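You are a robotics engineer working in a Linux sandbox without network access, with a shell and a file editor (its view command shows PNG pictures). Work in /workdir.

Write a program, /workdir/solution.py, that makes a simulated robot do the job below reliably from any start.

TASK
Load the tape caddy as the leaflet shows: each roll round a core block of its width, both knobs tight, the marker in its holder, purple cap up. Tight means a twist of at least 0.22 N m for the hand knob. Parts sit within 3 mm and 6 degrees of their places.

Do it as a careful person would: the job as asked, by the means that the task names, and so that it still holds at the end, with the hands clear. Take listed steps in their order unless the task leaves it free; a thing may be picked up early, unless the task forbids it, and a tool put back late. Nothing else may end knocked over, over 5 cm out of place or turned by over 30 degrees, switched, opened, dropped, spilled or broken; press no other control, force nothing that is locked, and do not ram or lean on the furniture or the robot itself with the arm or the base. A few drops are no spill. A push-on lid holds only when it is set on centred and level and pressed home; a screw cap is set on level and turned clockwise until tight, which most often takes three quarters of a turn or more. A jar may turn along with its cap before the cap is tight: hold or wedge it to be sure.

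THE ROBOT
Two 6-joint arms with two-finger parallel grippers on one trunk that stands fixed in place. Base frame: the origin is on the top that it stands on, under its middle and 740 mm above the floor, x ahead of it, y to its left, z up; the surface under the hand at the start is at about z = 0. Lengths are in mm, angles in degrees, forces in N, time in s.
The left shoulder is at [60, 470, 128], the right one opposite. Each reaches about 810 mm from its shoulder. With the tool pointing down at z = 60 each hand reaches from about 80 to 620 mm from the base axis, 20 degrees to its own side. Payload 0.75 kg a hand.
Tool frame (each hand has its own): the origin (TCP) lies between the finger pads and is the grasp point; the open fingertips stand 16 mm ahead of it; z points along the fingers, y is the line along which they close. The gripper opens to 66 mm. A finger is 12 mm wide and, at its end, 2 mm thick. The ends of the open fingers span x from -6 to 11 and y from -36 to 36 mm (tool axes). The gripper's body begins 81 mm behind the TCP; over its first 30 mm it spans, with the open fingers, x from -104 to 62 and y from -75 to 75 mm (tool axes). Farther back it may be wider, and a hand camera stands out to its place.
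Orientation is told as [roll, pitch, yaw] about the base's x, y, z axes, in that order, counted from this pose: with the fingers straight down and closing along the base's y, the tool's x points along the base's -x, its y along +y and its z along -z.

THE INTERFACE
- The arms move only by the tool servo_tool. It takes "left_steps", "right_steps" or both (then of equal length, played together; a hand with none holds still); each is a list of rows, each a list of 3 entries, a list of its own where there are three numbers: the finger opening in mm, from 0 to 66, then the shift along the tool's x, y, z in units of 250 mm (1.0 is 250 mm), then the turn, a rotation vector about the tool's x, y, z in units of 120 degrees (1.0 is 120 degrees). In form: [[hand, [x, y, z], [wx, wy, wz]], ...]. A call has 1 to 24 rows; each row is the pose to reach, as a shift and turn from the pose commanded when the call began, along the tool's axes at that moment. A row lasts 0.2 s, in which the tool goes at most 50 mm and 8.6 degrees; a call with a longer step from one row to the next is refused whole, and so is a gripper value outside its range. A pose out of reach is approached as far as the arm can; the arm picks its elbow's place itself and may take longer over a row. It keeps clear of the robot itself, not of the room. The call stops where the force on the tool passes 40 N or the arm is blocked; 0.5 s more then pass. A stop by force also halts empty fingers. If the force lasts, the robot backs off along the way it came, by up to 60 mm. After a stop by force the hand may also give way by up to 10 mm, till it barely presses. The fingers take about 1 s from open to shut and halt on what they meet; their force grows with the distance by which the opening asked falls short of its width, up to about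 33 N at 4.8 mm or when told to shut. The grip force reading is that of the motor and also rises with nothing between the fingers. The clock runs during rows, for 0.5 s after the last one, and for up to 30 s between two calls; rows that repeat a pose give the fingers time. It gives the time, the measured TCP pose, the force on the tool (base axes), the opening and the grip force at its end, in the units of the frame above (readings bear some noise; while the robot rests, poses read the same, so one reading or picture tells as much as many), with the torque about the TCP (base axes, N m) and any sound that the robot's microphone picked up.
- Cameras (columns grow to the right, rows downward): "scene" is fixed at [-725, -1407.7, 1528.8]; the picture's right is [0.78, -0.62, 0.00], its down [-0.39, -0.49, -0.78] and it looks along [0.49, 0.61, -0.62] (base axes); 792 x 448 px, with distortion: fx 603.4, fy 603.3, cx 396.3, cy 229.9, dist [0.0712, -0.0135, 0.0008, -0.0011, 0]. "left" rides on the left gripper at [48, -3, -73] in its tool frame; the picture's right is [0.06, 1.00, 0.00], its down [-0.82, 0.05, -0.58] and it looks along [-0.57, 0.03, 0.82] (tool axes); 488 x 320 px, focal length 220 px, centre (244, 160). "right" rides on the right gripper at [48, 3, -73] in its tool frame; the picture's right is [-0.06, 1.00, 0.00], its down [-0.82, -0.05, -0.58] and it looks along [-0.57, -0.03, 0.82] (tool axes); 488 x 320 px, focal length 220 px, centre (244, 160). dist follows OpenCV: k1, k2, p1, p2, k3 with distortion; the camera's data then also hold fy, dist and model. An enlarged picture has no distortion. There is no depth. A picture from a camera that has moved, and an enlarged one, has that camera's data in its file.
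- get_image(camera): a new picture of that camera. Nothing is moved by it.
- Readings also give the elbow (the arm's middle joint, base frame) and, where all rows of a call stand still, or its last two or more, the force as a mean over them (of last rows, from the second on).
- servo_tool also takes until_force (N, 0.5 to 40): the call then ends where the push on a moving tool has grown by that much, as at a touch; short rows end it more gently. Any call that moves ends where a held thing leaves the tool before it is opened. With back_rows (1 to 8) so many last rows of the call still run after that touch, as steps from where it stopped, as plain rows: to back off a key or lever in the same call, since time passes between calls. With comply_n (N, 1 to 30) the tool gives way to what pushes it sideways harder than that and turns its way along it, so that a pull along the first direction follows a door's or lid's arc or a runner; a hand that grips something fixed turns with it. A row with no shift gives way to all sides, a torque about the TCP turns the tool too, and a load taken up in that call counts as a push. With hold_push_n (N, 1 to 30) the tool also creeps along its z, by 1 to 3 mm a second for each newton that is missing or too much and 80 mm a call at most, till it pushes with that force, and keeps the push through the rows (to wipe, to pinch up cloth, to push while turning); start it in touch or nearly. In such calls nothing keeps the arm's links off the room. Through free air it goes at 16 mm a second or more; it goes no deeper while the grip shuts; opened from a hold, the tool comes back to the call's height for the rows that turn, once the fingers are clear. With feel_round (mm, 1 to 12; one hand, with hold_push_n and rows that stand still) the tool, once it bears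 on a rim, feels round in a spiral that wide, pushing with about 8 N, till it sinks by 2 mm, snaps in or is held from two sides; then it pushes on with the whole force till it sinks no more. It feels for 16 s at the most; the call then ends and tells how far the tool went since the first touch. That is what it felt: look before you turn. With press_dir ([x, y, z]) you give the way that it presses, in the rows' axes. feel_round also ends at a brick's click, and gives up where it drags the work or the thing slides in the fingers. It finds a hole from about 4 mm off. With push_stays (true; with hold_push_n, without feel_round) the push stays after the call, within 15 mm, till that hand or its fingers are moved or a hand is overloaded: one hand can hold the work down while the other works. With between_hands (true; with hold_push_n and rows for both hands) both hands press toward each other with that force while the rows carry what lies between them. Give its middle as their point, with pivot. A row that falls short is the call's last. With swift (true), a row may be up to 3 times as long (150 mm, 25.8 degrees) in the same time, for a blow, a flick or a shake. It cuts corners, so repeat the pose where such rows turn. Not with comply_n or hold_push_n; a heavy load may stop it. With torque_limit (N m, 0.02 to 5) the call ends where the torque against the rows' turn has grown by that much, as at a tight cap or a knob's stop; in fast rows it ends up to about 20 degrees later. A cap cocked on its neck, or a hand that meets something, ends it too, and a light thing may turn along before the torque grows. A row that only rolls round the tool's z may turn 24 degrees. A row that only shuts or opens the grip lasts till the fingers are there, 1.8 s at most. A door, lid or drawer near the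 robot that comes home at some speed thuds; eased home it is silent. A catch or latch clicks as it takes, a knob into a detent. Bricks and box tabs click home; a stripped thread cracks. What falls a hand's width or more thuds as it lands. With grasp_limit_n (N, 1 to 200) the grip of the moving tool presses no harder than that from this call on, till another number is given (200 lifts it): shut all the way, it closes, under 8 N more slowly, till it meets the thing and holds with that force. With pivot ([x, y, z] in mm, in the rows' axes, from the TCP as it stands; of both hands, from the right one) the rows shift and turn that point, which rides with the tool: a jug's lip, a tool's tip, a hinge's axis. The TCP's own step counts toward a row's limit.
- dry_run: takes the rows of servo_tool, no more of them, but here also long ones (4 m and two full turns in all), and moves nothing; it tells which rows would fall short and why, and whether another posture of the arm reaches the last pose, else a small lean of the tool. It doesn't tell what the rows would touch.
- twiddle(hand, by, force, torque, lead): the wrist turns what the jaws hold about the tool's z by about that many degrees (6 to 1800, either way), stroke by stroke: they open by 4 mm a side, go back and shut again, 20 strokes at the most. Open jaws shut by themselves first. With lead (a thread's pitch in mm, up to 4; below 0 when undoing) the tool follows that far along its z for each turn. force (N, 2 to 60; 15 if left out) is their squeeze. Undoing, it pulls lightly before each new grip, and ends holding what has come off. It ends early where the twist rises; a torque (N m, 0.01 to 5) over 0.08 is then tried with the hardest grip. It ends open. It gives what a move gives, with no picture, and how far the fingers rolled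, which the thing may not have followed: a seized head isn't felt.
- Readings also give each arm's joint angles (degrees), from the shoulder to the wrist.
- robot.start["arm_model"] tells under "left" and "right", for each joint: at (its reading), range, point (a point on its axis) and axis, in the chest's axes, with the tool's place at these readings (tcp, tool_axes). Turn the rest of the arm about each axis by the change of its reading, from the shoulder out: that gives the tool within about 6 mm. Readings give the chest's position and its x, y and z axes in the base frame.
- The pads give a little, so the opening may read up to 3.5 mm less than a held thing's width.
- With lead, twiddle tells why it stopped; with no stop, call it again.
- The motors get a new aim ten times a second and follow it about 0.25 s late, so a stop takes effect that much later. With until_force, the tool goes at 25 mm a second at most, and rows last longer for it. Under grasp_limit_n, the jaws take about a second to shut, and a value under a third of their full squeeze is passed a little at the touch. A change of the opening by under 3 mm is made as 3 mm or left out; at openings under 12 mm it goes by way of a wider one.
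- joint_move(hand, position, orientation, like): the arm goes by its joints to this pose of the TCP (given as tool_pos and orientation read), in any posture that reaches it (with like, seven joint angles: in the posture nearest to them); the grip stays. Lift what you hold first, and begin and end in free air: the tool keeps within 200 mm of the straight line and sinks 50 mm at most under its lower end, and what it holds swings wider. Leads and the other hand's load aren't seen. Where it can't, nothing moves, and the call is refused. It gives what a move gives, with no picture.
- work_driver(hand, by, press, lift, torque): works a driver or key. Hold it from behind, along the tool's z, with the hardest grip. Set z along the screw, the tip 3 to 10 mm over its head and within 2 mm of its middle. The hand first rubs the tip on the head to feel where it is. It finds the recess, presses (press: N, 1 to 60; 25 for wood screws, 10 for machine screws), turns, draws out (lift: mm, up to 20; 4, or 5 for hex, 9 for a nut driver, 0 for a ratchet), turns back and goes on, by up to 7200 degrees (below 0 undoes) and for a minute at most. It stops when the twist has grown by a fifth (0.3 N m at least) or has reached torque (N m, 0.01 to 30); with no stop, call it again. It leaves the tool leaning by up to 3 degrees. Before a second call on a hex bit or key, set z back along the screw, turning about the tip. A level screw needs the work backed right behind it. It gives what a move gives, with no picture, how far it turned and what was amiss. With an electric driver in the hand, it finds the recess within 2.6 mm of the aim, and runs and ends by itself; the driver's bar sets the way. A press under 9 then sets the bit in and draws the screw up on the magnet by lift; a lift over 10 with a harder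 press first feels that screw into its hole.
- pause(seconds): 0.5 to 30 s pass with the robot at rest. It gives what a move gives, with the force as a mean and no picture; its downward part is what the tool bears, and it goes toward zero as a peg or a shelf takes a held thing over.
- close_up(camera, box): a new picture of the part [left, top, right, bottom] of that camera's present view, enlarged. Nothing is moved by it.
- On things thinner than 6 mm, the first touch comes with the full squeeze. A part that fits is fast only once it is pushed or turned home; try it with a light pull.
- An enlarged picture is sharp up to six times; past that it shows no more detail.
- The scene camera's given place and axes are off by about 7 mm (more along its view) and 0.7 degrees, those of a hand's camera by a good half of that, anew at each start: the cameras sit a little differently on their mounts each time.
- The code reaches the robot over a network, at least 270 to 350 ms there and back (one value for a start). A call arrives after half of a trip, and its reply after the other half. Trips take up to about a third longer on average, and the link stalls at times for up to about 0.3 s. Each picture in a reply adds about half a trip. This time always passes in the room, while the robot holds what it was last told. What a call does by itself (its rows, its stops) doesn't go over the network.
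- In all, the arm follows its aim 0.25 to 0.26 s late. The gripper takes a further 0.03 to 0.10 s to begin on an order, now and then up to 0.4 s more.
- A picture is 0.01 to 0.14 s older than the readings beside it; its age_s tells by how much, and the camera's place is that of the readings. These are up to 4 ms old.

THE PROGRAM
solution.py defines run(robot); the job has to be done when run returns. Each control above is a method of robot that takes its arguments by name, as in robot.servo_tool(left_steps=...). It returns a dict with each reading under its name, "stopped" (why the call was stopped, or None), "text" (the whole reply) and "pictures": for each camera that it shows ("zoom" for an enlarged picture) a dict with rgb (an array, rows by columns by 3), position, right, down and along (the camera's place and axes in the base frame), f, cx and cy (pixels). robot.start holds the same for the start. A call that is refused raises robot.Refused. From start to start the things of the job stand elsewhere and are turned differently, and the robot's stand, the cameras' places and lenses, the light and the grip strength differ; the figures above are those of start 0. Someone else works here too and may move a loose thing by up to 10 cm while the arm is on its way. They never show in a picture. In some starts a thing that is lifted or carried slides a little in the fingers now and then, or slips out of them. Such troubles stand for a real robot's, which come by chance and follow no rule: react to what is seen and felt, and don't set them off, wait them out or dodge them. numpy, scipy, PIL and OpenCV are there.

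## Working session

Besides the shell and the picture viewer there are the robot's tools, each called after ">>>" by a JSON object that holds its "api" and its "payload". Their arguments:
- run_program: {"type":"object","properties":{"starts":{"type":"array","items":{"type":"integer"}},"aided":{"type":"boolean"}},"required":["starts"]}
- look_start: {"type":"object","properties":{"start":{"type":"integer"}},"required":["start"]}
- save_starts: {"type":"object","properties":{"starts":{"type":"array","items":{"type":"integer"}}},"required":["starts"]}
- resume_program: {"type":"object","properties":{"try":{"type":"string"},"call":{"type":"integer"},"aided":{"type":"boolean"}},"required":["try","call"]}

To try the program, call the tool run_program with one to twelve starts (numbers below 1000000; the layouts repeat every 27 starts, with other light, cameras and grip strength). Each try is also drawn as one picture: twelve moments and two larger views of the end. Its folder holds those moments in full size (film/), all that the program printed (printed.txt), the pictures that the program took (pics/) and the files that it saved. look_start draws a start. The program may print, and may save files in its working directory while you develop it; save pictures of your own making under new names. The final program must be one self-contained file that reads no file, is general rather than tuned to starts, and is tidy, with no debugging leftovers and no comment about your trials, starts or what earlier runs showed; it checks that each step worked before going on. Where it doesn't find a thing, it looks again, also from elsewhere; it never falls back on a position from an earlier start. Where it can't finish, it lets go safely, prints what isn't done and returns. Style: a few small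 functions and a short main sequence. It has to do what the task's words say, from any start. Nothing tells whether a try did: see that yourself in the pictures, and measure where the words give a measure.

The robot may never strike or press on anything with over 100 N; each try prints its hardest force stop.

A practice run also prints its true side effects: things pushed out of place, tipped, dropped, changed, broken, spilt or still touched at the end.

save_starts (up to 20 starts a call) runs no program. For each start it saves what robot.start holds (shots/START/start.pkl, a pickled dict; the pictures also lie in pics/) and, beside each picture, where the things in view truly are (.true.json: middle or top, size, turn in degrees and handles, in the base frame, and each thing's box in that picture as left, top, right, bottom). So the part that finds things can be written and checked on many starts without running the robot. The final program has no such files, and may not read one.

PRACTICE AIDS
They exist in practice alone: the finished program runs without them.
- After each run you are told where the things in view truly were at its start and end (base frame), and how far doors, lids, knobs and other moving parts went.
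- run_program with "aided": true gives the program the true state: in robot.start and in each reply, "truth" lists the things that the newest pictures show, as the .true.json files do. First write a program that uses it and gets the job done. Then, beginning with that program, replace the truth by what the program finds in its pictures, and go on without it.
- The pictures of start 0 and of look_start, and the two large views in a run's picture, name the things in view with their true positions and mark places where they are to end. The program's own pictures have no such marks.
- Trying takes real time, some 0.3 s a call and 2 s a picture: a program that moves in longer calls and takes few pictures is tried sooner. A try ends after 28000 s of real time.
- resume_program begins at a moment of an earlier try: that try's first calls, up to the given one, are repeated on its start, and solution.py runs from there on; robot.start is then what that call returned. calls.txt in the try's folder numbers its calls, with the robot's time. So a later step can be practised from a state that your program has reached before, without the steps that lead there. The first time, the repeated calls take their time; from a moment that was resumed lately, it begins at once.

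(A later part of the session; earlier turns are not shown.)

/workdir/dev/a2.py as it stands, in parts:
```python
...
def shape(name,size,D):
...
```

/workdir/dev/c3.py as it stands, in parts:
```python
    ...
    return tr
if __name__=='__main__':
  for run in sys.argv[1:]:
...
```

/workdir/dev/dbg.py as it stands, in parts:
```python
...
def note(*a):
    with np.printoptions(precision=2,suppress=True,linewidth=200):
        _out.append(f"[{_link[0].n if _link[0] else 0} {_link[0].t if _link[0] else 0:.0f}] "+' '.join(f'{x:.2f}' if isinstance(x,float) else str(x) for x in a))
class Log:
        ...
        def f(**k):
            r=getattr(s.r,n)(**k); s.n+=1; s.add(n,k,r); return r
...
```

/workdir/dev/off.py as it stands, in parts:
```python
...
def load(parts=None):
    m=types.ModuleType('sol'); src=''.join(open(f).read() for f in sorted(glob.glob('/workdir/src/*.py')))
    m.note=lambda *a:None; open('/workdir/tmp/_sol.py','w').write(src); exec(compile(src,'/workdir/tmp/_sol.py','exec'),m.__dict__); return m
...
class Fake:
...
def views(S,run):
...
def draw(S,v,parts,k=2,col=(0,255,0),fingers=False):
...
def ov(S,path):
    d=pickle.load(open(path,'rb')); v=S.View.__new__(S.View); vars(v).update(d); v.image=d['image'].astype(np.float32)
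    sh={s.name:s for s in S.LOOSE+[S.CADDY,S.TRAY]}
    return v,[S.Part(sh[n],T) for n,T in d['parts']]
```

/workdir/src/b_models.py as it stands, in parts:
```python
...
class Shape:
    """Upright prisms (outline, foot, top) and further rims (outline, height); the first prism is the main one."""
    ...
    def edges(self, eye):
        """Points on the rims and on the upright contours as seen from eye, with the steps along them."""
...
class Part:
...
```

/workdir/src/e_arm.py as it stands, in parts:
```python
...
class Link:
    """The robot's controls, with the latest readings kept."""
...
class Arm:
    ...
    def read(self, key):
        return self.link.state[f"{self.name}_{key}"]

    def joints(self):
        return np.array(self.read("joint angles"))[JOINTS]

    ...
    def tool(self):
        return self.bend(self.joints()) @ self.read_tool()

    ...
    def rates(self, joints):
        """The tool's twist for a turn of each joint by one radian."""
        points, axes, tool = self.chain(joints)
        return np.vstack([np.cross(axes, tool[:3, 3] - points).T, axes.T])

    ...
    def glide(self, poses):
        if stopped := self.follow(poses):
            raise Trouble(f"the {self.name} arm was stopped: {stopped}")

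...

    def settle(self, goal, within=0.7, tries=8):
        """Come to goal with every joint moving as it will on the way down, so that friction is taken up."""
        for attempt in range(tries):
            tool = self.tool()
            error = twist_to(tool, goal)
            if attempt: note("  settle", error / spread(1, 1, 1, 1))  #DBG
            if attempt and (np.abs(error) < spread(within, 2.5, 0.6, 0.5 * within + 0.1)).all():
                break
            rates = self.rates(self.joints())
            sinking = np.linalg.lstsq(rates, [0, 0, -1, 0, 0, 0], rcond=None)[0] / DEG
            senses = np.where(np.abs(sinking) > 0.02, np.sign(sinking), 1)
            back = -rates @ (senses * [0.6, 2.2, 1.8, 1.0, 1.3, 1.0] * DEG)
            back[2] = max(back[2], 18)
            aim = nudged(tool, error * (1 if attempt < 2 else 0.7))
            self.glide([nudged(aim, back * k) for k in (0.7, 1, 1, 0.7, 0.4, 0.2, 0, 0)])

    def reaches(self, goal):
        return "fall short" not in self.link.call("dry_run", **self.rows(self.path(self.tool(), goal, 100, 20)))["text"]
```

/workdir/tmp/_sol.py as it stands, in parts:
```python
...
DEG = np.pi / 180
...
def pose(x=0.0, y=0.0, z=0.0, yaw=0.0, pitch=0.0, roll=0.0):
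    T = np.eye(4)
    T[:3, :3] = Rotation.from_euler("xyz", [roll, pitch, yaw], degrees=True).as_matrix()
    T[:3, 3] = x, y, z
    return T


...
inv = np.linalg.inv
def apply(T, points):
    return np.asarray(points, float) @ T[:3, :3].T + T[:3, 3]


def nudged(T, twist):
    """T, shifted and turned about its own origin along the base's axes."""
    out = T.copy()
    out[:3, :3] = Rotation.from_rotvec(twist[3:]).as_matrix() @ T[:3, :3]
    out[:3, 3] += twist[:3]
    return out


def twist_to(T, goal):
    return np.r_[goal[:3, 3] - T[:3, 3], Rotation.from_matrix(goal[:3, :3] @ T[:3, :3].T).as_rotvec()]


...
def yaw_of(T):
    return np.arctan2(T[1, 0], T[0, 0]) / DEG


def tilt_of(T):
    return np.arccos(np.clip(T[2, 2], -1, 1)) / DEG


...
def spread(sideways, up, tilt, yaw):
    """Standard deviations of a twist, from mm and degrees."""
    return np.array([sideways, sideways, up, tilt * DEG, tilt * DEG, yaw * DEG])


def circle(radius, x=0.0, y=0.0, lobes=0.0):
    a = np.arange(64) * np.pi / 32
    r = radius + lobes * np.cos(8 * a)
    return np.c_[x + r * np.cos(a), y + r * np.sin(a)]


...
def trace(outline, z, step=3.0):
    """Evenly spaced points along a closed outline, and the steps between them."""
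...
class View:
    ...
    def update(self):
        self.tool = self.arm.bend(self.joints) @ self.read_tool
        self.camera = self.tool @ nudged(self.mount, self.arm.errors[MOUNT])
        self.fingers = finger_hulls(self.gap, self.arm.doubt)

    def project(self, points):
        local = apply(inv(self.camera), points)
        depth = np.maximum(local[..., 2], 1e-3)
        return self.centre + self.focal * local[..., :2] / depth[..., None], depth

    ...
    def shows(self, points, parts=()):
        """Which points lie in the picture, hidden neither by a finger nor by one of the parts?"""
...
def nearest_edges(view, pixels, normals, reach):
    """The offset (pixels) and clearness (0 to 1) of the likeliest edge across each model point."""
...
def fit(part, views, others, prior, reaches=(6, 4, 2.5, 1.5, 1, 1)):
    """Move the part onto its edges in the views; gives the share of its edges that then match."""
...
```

View /workdir/tmp/m.png

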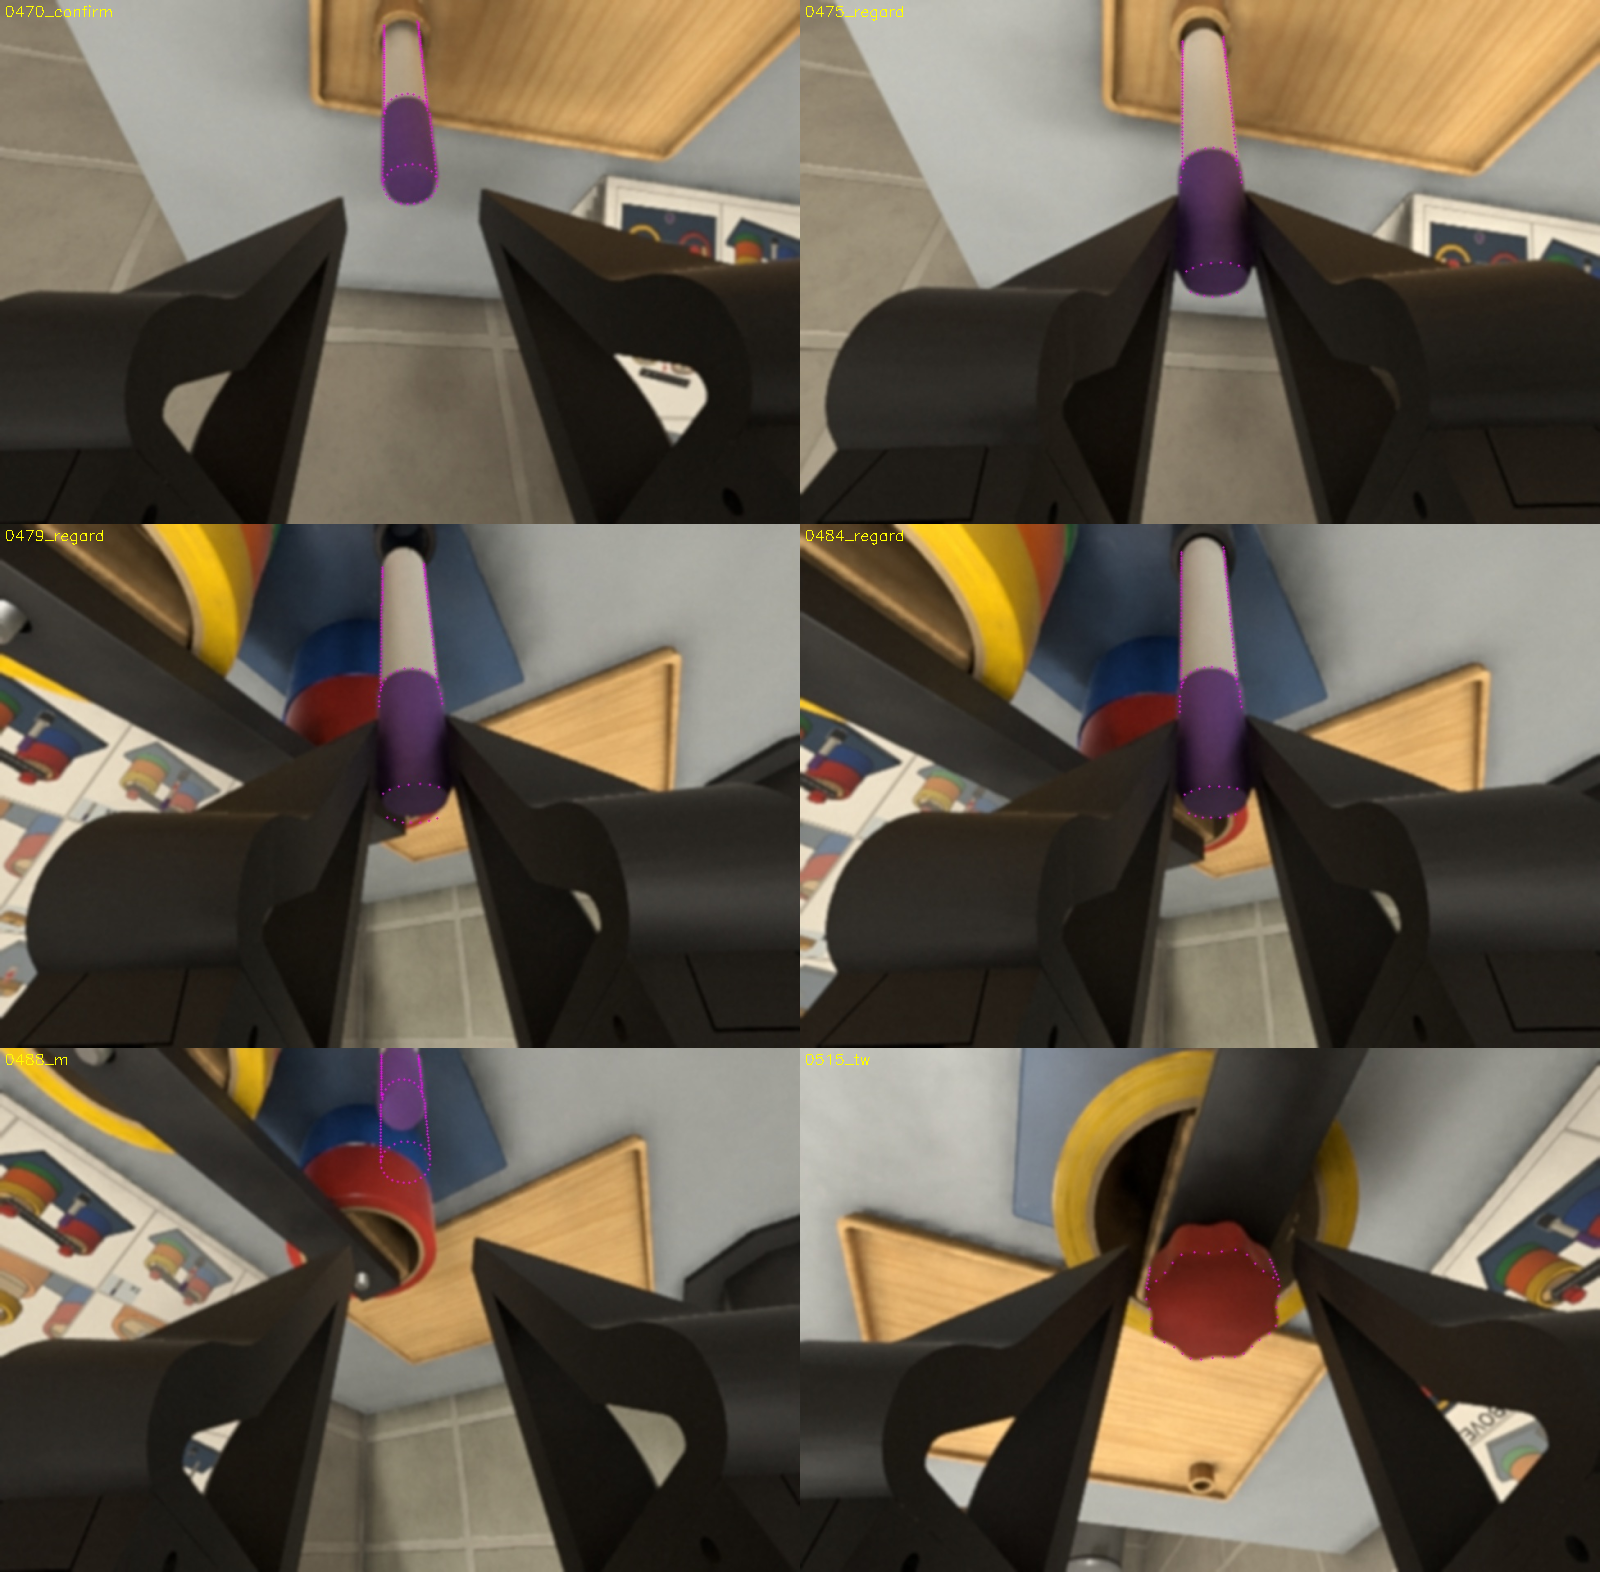

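```bash
cd /workdir && cat > dev/d1.py <<'E'
from off import *
S=load(); log=pickle.load(open('/workdir/runs/013_start0/log.pkl','rb'))
link=S.Link(Fake(log[0][2])); arm=S.Arm(link,'right')
for i,(n,k,r) in enumerate(log):
    if 503<=i+464<=513 and 'right_tool_pos' in r:
        link.state=r; rates=arm.rates(arm.joints()); s=np.linalg.lstsq(rates,[0,0,-1,0,0,0],rcond=None)[0]/S.DEG
        print(i+464,arm.joints(),np.round(s*100,1),r['right_tool_pos'])
E
cd dev && python3 d1.py; cd ..; python3 - <<'E'
import cv2,glob
fs=sorted(glob.glob('/workdir/runs/013_start0/pics/*.png')); print([f.split('/')[-1] for f in fs])
E
```

```text
504 [  49.9   33.6   52.6   -0.8   91.1 -150.7] [  0.   -1.9  22.4   0.  -20.5   0.3] [399.7, -70.8, 165.4]
505 [  50.3   30.6   54.9   -0.2   90.1 -150.3] [  0.   -2.1  22.7   0.  -20.6   0.1] [391.6, -71.0, 180.6]
506 [  50.1   33.3   53.1   -0.7   91.2 -150.3] [  0.   -1.8  22.2   0.  -20.4   0.2] [396.8, -71.5, 165.2]
507 [  50.5   31.1   54.2   -0.3   90.4 -150.3] [  0.   -2.3  23.    0.  -20.7   0.1] [391.3, -69.3, 179.5]
508 [  50.    33.    53.5   -0.6   90.8 -150.2] [  0.   -1.7  22.1   0.  -20.3   0.2] [397.2, -71.3, 165.5]
509 [  50.5   31.1   55.    -0.2   90.  -150.3] [  0.   -1.8  22.3  -0.  -20.4   0.1] [390.9, -70.3, 175.5]
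510 [  50.3   31.6   54.3   -0.4   90.5 -150.4] [  0.   -2.   22.5   0.  -20.5   0.1] [393.3, -71.2, 175.2]
511 [  50.4   32.1   53.9   -0.5   90.6 -150.2] [  0.   -1.9  22.4   0.  -20.5   0.2] [393.7, -69.6, 172.2]
512 [  50.3   31.9   55.6   -0.5   89.2 -150.1] [  0.   -1.2  21.1  -0.  -19.9   0.2] [394.0, -70.9, 165.1]
513 [ 50.3  31.5  56.7  -0.5  88.  119.2] [  0.   -0.8  20.5  -0.  -19.7   0.2] [393.9, -71.2, 162.9]
['515_right.png', '519_right.png', '521_right.png', '526_right.png', '530_right.png', '535_right.png', '539_right.png', '545_right.png', '547_right.png', '552_right.png', '555_right.png', '568_right.png', '573_right.png']
```

```bash
cd /workdir && python3 - <<'E'
import re
p='src/e_arm.py'; s=open(p).read()
old=s[s.index('    def settle'):s.index('    def reaches')]
new='''    def settle(self, goal, within=0.7, tries=8):
        """Come to goal with every joint moving as it will on the way down, so that friction is taken up."""
        rates = self.rates(self.joints())
        sinking = np.linalg.lstsq(rates, [0, 0, -1, 0, 0, 0], rcond=None)[0] / DEG
        back = -rates @ (np.where(sinking < -0.02, -1, 1) * [0.6, 2.2, 1.8, 1.0, 1.3, 1.0] * DEG)
        back[2] = max(back[2], 18)
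        for attempt in range(tries):
            error = twist_to(self.tool(), goal)
            if attempt: note("  settle", error / spread(1, 1, 1, 1))  #DBG
            if attempt and (np.abs(error) < spread(within, 2.5, 0.6, 0.5 * within + 0.1)).all():
                break
            aim = nudged(self.tool(), error * (1 if attempt < 2 else 0.7))
            self.glide([nudged(aim, back * k) for k in (0.7, 1, 1, 0.7, 0.4, 0.2, 0, 0)])

'''
open(p,'w').write(s.replace(old,new))
E
python3 - <<'E'
import cv2,numpy as np
R='/workdir/runs/013_start0/pics/'
ims=[]
for f,box in (('519',(200,0,300,170)),('521',(200,0,300,170)),('526',(200,0,300,170)),('530',(200,0,300,170))):
    im=cv2.imread(R+f+'_right.png')[box[1]:box[3],box[0]:box[2]]; ims.append(cv2.resize(im,None,fx=4,fy=4,interpolation=cv2.INTER_CUBIC))
a=np.hstack(ims); ims=[]
for f,box in (('545',(200,30,300,200)),('547',(200,50,300,220)),('552',(200,50,300,220)),('555',(200,50,300,220))):
    im=cv2.imread(R+f+'_right.png')[box[1]:box[3],box[0]:box[2]]; ims.append(cv2.resize(im,None,fx=4,fy=4,interpolation=cv2.INTER_CUBIC))
cv2.imwrite('/workdir/tmp/m.png',np.vstack([a,np.hstack(ims)]))
E
```

```text
(no output)
```

View /workdir/tmp/m.png

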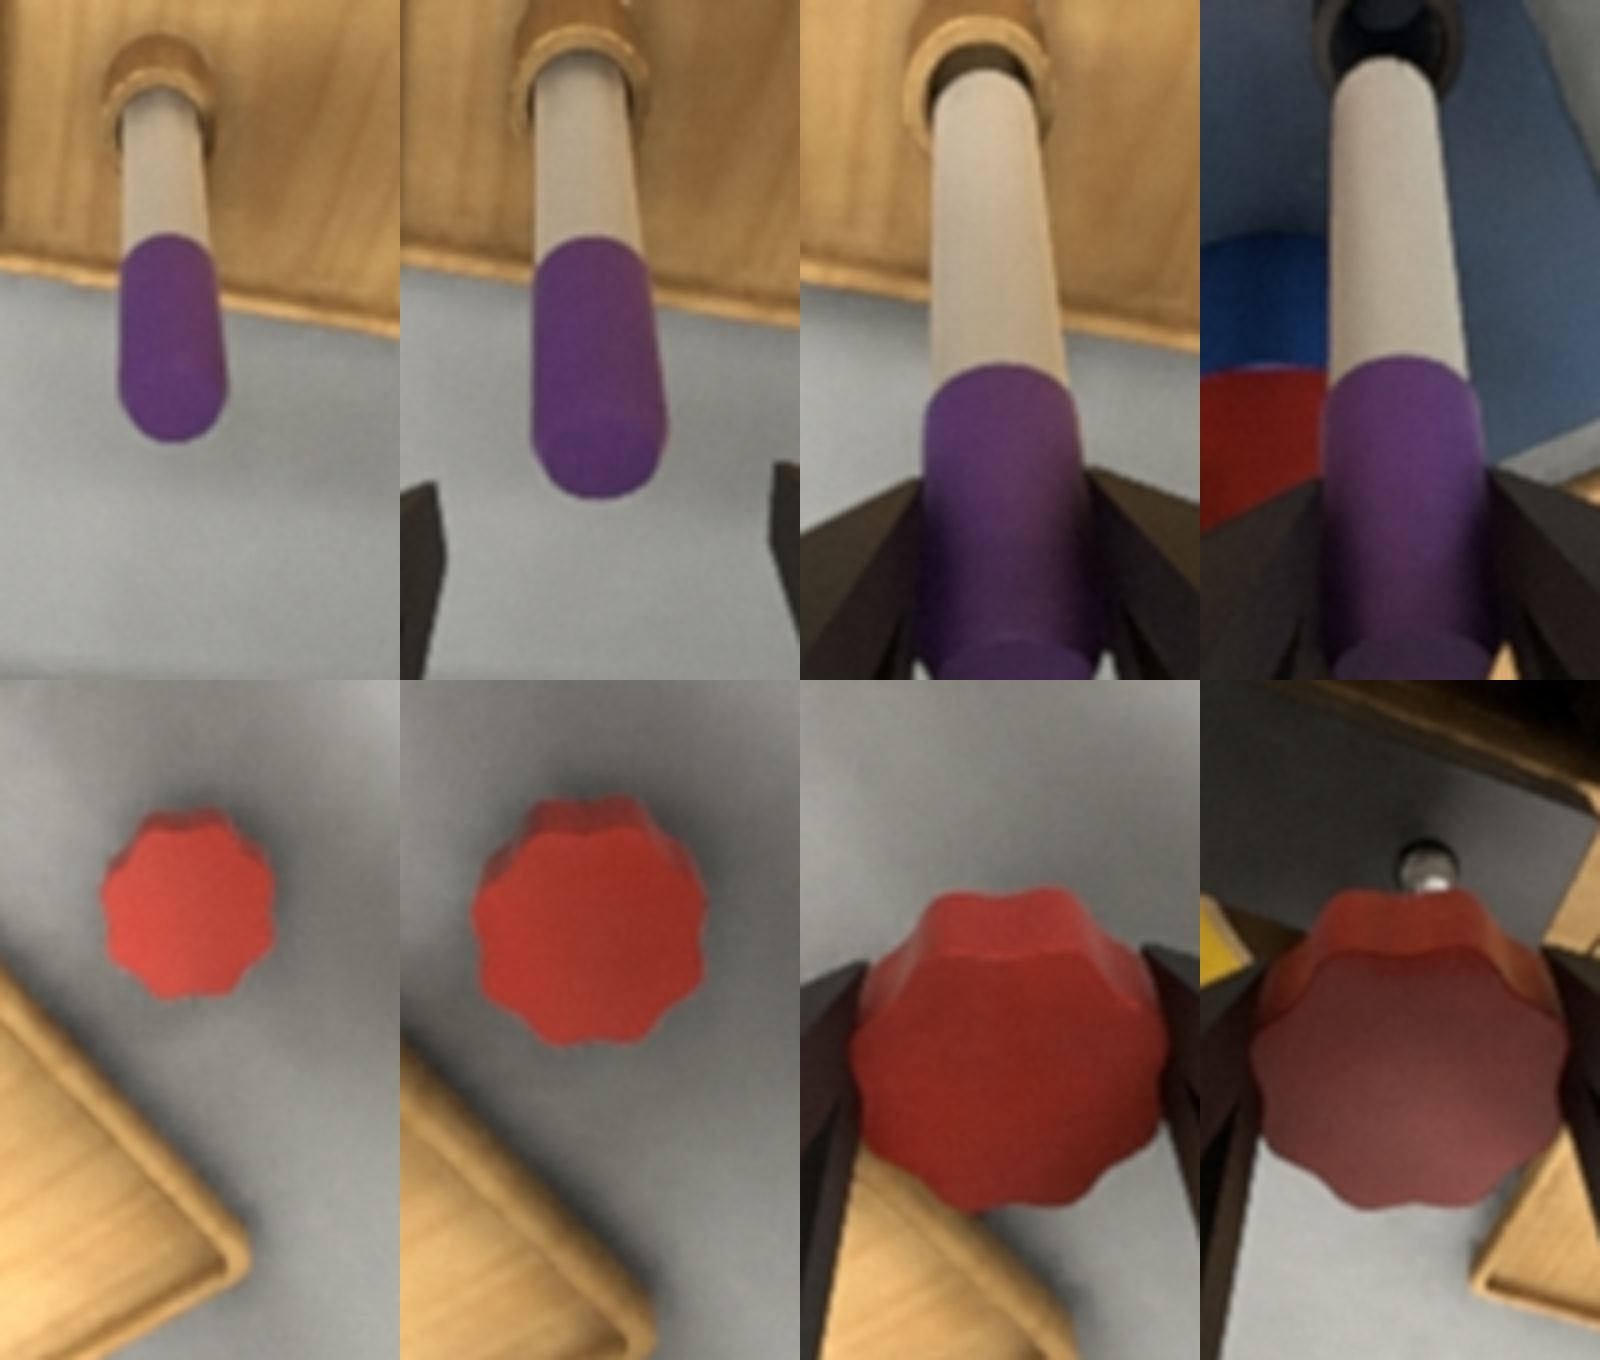

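```bash
cd /workdir && cat > dev/d2.py <<'E'
from off import *
from scipy.optimize import minimize
S=load(); R='/workdir/runs/013_start0/ov/'
def cost(shape,v,T,prior):
    p=S.Part(shape,T); m=S.fit(p,[v],[],prior,(4,2.5,1.5,1,1))
    pts,st=shape.edges(S.apply(S.inv(p.pose),v.camera[:3,3])); pts,st=S.apply(p.pose,pts),st@p.pose[:3,:3].T
    seen=v.shows(pts,[p]); pts,st=pts[seen],st[seen]; px,d=v.project(pts); t=v.project(pts+st)[0]-px; L=np.linalg.norm(t,axis=1)+1e-9
    off,cl=S.nearest_edges(v,px,np.c_[t[:,1],-t[:,0]]/L[:,None],4); w=np.minimum(L/6,1)
    return (w*(1-np.sqrt(cl)*np.exp(-(off/1.0)**2))).sum()/w.sum(),p,m
def marker(q): 
    rb,rc,zc,zs,rt=q
    return S.Shape('marker',[(S.circle(rt),zs,118),(S.circle(rc),zc,zs),(S.circle(rb),0,zc)],[(S.circle(rc),zc),(S.circle(rb),0)],colour=(120,74,156))
def mk(q):
    rb,rc,zc,zs,rt=q
    s=marker(q); s.rims=[(S.circle(rt),118),(S.circle(rc),zc),(S.circle(rb),0)]
    s.points,s.steps=(np.vstack(v) for v in zip(*(S.trace(*r) for r in s.rims))); return s
if __name__=='__main__':
    D=[ov(S,R+n+'.pkl') for n in('0468_confirm','0470_confirm','0475_regard','0479_regard','0484_regard')]
    pri=[S.spread(4,.3,.5,1)]*2+[S.spread(2,2,4,1)]*3
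    q=np.array([8.5,9.3,80,108,8.0])
    f=lambda q:sum(cost(mk(q),v,P[0].pose,pr)[0] for (v,P),pr in zip(D,pri))
    best=f(q)
    for it in range(3):
        for i,st in enumerate((.2,.2,1,2,.2)):
            for d in(-3,-2,-1,1,2,3):
                q2=q.copy(); q2[i]+=d*st; c=f(q2)
                if c<best: best,qb=c,q2
            q=qb if 'qb' in dir() else q
        print(q,best)
    ims=[]
    for (v,P),pr in zip(D,pri):
        c,p,m=cost(mk(q),v,P[0].pose,pr); g=S.inv(v.tool)@p.pose; print(c,m,p.pose[:3,3],S.tilt_of(p.pose),g[:3,3],S.apply(g,[0,0,118])); ims.append(draw(S,v,[p],4)[0:760,800:1200])
    cv2.imwrite('/workdir/tmp/m.png',np.hstack(ims))
E
cd dev && time python3 d2.py
```

```text
[  8.9   9.5  81.  114.    7.8] 1.170810853131377
[  8.7   9.5  81.  120.    7.8] 0.8387882610020985
[  8.7   9.5  81.  120.    7.8] 0.8387882610020985
0.20566641112868675 0.7837477375243606 [ 501.29 -382.11    6.24] 0.2179854870295405 [ 35.43  -5.56 179.25] [-2.74 -3.93 67.61]
0.20278529776504545 0.8227954128032529 [ 500.6  -382.27    6.28] 0.2389744826479519 [ 44.24  -0.5  144.67] [ 2.16  0.18 34.43]
0.17207995466673787 0.8952967414809696 [ 493.42 -383.5    34.36] 3.6326882167493957 [ 39.53  -0.12 102.38] [-4.25  0.29 -7.2 ]
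0.09278232909506023 0.9390649142100927 [318.14   0.23  66.1 ] 4.127669093299799 [37.05  0.41 99.41] [ -0.21   0.43 -12.55]
0.16547426834656825 0.9071389357666955 [313.77  -4.32  50.78] 1.4678965682871294 [43.43  1.22 99.45] [-1.81  0.58 -9.54]
real	0m4.478s
user	0m4.481s
sys	0m0.104s
```

View /workdir/tmp/m.png

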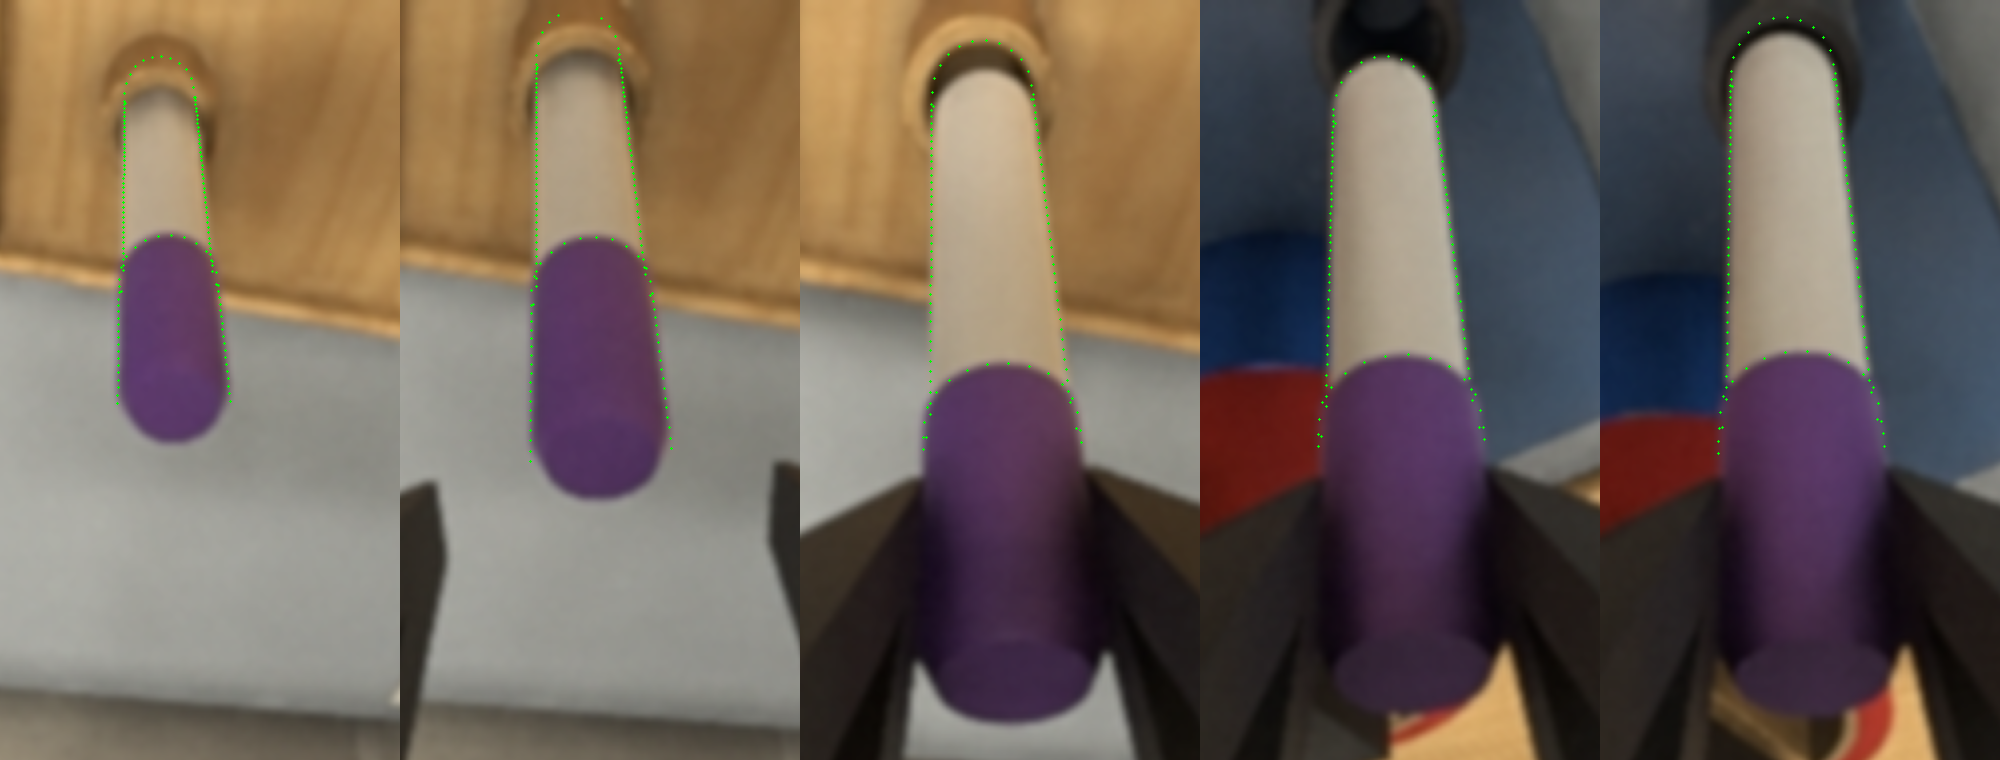

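```bash
cd /workdir && cat > dev/d3.py <<'E'
from off import *
log=pickle.load(open('/workdir/runs/013_start0/log.pkl','rb'))
for i,(n,k,r) in enumerate(log):
    if n=='get_image' and i<26:
        print(i+464,[(t['name'],t['centre'],t.get('size'),t.get('yaw')) for t in r['truth'] if 'marker' in t['name'] or ('tray' in t['name'] and t['centre'][1]<0) or 'caddy' in t['name']])
print([t for t in log[4][2]['truth'] if 'marker' in t['name']])
log=pickle.load(open('/workdir/runs/011_start0/log.pkl','rb')); last=None
for i,(n,k,r) in enumerate(log):
    if n=='get_image':
        c=[t['centre']+[t['yaw']] for t in r['truth'] if 'tray' in t['name'] and t['centre'][1]<0]
        if c and c!=last: print(i,c); last=c
E
cd dev && python3 d3.py; grep -E "found marker|pick right" ../runs/011_start0/out.txt | cut -c1-150; grep -E "found marker" ../runs/011_start2/out.txt | cut -c1-150
```

```text
468 [('caddy base', [378.0, 0.0, 72.0], [280.0, 160.0, 143.0], -90.0), ('chalk marker', [508.0, -380.0, 65.0], [20.0, 20.0, 118.0], -90.0), ('parts tray', [378.0, -300.0, 13.0], [250.0, 360.0, 26.0], -90.0), ('caddy leaflet', [681.0, 8.0, 133.0], [420.0, 193.0, 265.0], -91.0)]
470 [('caddy base', [378.0, 0.0, 72.0], [280.0, 160.0, 143.0], -90.0), ('chalk marker', [508.0, -380.0, 65.0], [20.0, 20.0, 118.0], -90.0), ('parts tray', [378.0, -300.0, 13.0], [250.0, 360.0, 26.0], -90.0), ('caddy leaflet', [681.0, 8.0, 133.0], [420.0, 193.0, 265.0], -91.0)]
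475 [('caddy base', [378.0, 0.0, 72.0], [280.0, 160.0, 143.0], -90.0), ('chalk marker', [505.0, -380.0, 94.0], [20.0, 20.0, 118.0], -90.0), ('parts tray', [375.0, -300.0, 13.0], [250.0, 360.0, 26.0], -90.0), ('caddy leaflet', [681.0, 8.0, 133.0], [420.0, 193.0, 265.0], -91.0)]
479 [('caddy base', [378.0, 0.0, 72.0], [280.0, 160.0, 143.0], -90.0), ('chalk marker', [323.0, 1.0, 120.0], [20.0, 20.0, 118.0], -41.0), ('parts tray', [375.0, -300.0, 13.0], [250.0, 360.0, 26.0], -90.0), ('caddy leaflet', [681.0, 8.0, 133.0], [420.0, 193.0, 265.0], -91.0)]
484 [('caddy base', [378.0, 0.0, 72.0], [280.0, 160.0, 143.0], -90.0), ('chalk marker', [321.0, 1.0, 107.0], [20.0, 20.0, 118.0], -41.0), ('parts tray', [375.0, -300.0, 13.0], [250.0, 360.0, 26.0], -90.0), ('caddy leaflet', [681.0, 8.0, 133.0], [420.0, 193.0, 265.0], -91.0)]
488 [('caddy base', [378.0, 0.0, 72.0], [280.0, 160.0, 143.0], -90.0), ('chalk marker', [320.0, 0.0, 77.0], [20.0, 20.0, 118.0], -39.0), ('parts tray', [375.0, -300.0, 13.0], [250.0, 360.0, 26.0], -90.0), ('caddy leaflet', [681.0, 8.0, 133.0], [420.0, 193.0, 265.0], -91.0)]
[{'name': 'chalk marker', 'centre': [508.0, -380.0, 65.0], 'size': [20.0, 20.0, 118.0], 'yaw': -90.0, 'tilt': 0, 'foot_top_z': [6.0, 124.0]}]
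5 [[378.0, -300.0, 13.0, -90.0]]
[66 96] found marker [ 503.87 -380.77    6.21] 0.00 0.63 [131.82  87.98 154.  ]
[68 96] pick right thick core block [ 305.26 -236.37   51.16] 89.86
[118 207] pick right thin core block [ 441.03 -239.96   30.76] 89.52
[196 331] pick right green tape [160.84   7.86  22.74] 74.97
[221 369] pick right thick core block [ 375.27 -481.35   45.48] -83.69
[269 454] pick right thick core block [ 509.11 -239.48   50.98] 89.88
[344 580] pick right orange tape [163.15  11.36  48.5 ] 75.55
[370 620] pick right thin core block [ 373.33 -239.62   30.59] 89.74
[416 693] pick right yellow tape [162.4  10.4  23.5] 75.26
[440 728] pick right yoke [ 319.94 -316.92   24.92] -4.05
[65 99] found marker [ 504.28 -385.6     6.22] -0.00 0.55 [118.94  88.35 142.92]
```

```bash
cd /workdir && cat > dev/d4.py <<'E'
from off import *
S=load(); R='/workdir/runs/013_start0/ov/'
def resid(shape,v,p):
    pts,st=shape.edges(S.apply(S.inv(p.pose),v.camera[:3,3])); pts,st=S.apply(p.pose,pts),st@p.pose[:3,:3].T
    seen=v.shows(pts,[p])&(pts[:,2]>30); pts,st=pts[seen],st[seen]
    if len(pts)<8: return 0,0
    px,d=v.project(pts); t=v.project(pts+st)[0]-px; L=np.linalg.norm(t,axis=1)+1e-9
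    off,cl=S.nearest_edges(v,px,np.c_[t[:,1],-t[:,0]]/L[:,None],4); w=np.minimum(L/6,1)
    return (w*(1-np.sqrt(cl)*np.exp(-(off/1.0)**2))).sum(),w.sum()
def mk(q):
    rb,rc,zc,zs,rt,zf=q
    s=S.Shape('marker',[(S.circle(rt),zs,118),(S.circle(rc),zc,zs),(S.circle(rb),0,zc)],colour=(120,74,156))
    s.rims=[(S.circle(rt),118),(S.circle(rc),zc),(S.circle(rb),zf)]
    s.points,s.steps=(np.vstack(v) for v in zip(*(S.trace(*r) for r in s.rims))); return s
log,arms,V=views(S,'/workdir/runs/011_start0'); sn=pickle.load(open('/workdir/runs/011_start0/snaps.pkl','rb'))[464]
for a,d in zip(('left','right'),sn['arms']): arms[a].errors=d['errors']; arms[a].doubt=2
V=[v for v in V if v.arm.name=='right']
for v in V: v.update()
T0=S.pose(503.9,-381,6); probe=S.Part(S.MARKER,T0)
V=[v for v in V if v.shows(S.apply(T0,[[0,0,118],[0,0,70]])).all() and np.linalg.norm(v.camera[:3,3]-[504,-381,100])<330][:8]
print([(v.i,v.camera[:3,3].round()) for v in V])
V+=[ov(S,R+n+'.pkl')[0] for n in('0468_confirm','0470_confirm')]
vh,P=ov(S,R+'0479_regard.pkl')
def f(q,out=False):
    sh=mk(q); p=S.Part(sh,T0); m=S.fit(p,V,[],S.spread(4,.05,.05,1),(4,2.5,1.5,1,1)); r=np.array([resid(sh,v,p) for v in V]).sum(0)
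    h=S.Part(sh,P[0].pose); mh=S.fit(h,[vh],[],S.spread(2,2,4,1),(4,2.5,1.5,1,1)); rh=resid(sh,vh,h)
    if out: return p,h,m,mh
    return r[0]/r[1]+rh[0]/rh[1]
q=np.array([8.7,9.6,80,110,7.8,0]); best=f(q)
for it in range(3):
    for i,st in enumerate((.15,.15,1,1.5,.2)):
        qb=q
        for d in(-3,-2,-1,1,2,3):
            q2=q.copy(); q2[i]+=d*st
            if q2[3]>115: continue
            c=f(q2)
            if c<best: best,qb=c,q2
        q=qb
    print(q,best)
p,h,m,mh=f(q,True); g=S.inv(vh.tool)@h.pose; print(p.pose[:3,3],m,mh,h.pose[:3,3],S.tilt_of(h.pose),g[:3,3],S.apply(g,[0,0,118]))
ims=[]
for v,pp in [(v,p) for v in V]+[(vh,h)]:
    u=v.project(S.apply(pp.pose,[[0,0,85]]))[0][0]*4; im=cv2.copyMakeBorder(draw(S,v,[pp],4),400,400,400,400,0); x,y=u.astype(int)+400; ims.append(im[y-350:y+350,x-130:x+130])
cv2.imwrite('/workdir/tmp/m.png',np.hstack(ims[-7:]))
E
cd dev && time python3 d4.py
```

```text
[(27, array([ 378., -334.,  307.])), (32, array([ 317., -450.,  337.]))]
[  9.15   9.75  80.   114.5    7.8    0.  ] 0.5506753757490203
[  9.15   9.75  80.   114.5    7.8    0.  ] 0.5506753757490203
[  9.15   9.75  80.   114.5    7.8    0.  ] 0.5506753757490203
[ 502.1  -381.96    5.98] 0.7106592805087424 0.8958241597225021 [319.22   2.27  62.12] 2.9822402051555987 [ 36.45   0.4  103.97] [-3.05  0.46 -7.22]
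real	0m4.914s
user	0m4.529s
sys	0m0.385s
```

View /workdir/tmp/m.png

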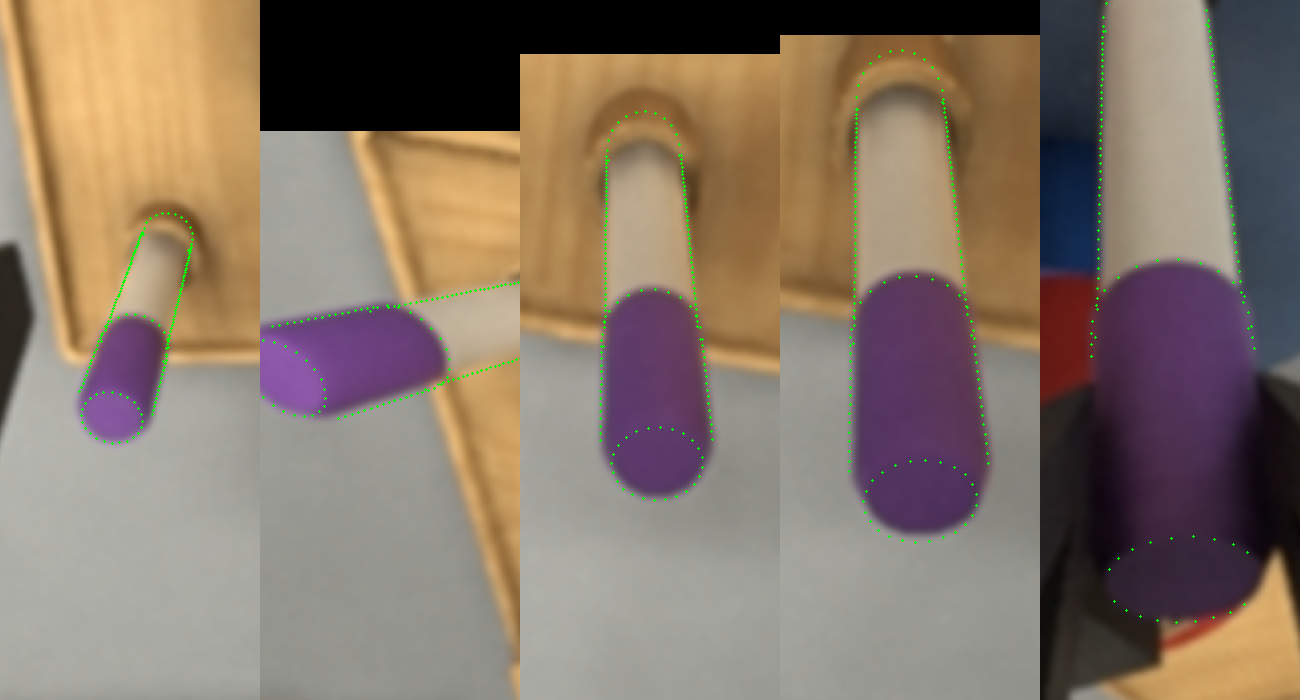

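```bash
cd /workdir && cat > dev/d5.py <<'E'
from off import *
from d2 import cost,S,R
def mk(q):
    r,l,zl,zt,rl=q
    return S.Shape('k',[(S.circle(r,lobes=l),zl,zt)],[(S.circle(rl,lobes=l),zl)],45,(205,85,77))
D=[ov(S,R+n+'.pkl') for n in('0493_confirm','0495_confirm','0500_regard','0503_regard','0515_tw','0520_tw')]
pri=[S.spread(4,.3,.1,5)]*2+[S.spread(2,2,.3,5)]*2+[S.spread(2,2,.1,5)]*2
for k in (2,3): D[k][1][0].pose[:3,:3]=S.pose(yaw=S.yaw_of(D[k][1][0].pose))[:3,:3]
q=np.array([16.05,.9,6,20.5,16.05]); f=lambda q:sum(cost(mk(q),v,P[0].pose,pr)[0] for (v,P),pr in zip(D,pri))
best=f(q)
for it in range(3):
    for i,st in enumerate((.1,.1,.7,.2,.15)):
        qb=q
        for d in(-3,-2,-1,1,2,3):
            q2=q.copy(); q2[i]+=d*st; c=f(q2)
            if c<best: best,qb=c,q2
        q=qb
    print(q,best)
ims=[]
for (v,P),pr in zip(D,pri):
    c,p,m=cost(mk(q),v,P[0].pose,pr); g=S.inv(v.tool)@p.pose; print(c,m,p.pose[:3,3],S.tilt_of(p.pose),g[:3,3])
    x,y=(v.project(S.apply(p.pose,[[0,0,15]]))[0][0]*4).astype(int); ims.append(draw(S,v,[p],4)[y-200:y+200,x-170:x+170])
cv2.imwrite('/workdir/tmp/m.png',np.hstack(ims))
E
cd dev && time python3 d5.py
```

```text
[16.05  1.1   5.3  21.1  15.9 ] 1.0677317947841516
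[16.15  1.1   4.6  21.1  15.9 ] 1.0455817673466852
[16.15  1.1   4.6  21.1  15.9 ] 1.0455817673466852
0.08478557092520385 0.8792239983367959 [ 150.11 -256.9    -0.14] 0.012298077800407543 [ -1.3   -1.08 110.73]
0.07205106165770409 0.9338924957486529 [ 149.66 -256.85    0.14] 0.014355227548103542 [-0.27 -1.54 59.06]
0.2449677555860802 0.8801819218547713 [ 147.91 -261.31   39.18] 0.1803042117976703 [-0.76  0.45 21.15]
0.30024949212098695 0.9158566626780691 [389.22 -74.42 168.03] 0.21938486077555452 [ 0.65  0.94 20.97]
0.2111013125153499 0.9030544537411315 [392.3  -76.14 139.98] 0.03451172371246905 [-0.44 -0.05 16.49]
0.1324265745413602 0.9157819663256881 [391.2  -76.25 139.68] 0.005406573911541019 [-0.23  3.01 10.77]
real	0m3.488s
user	0m3.523s
sys	0m0.131s
```

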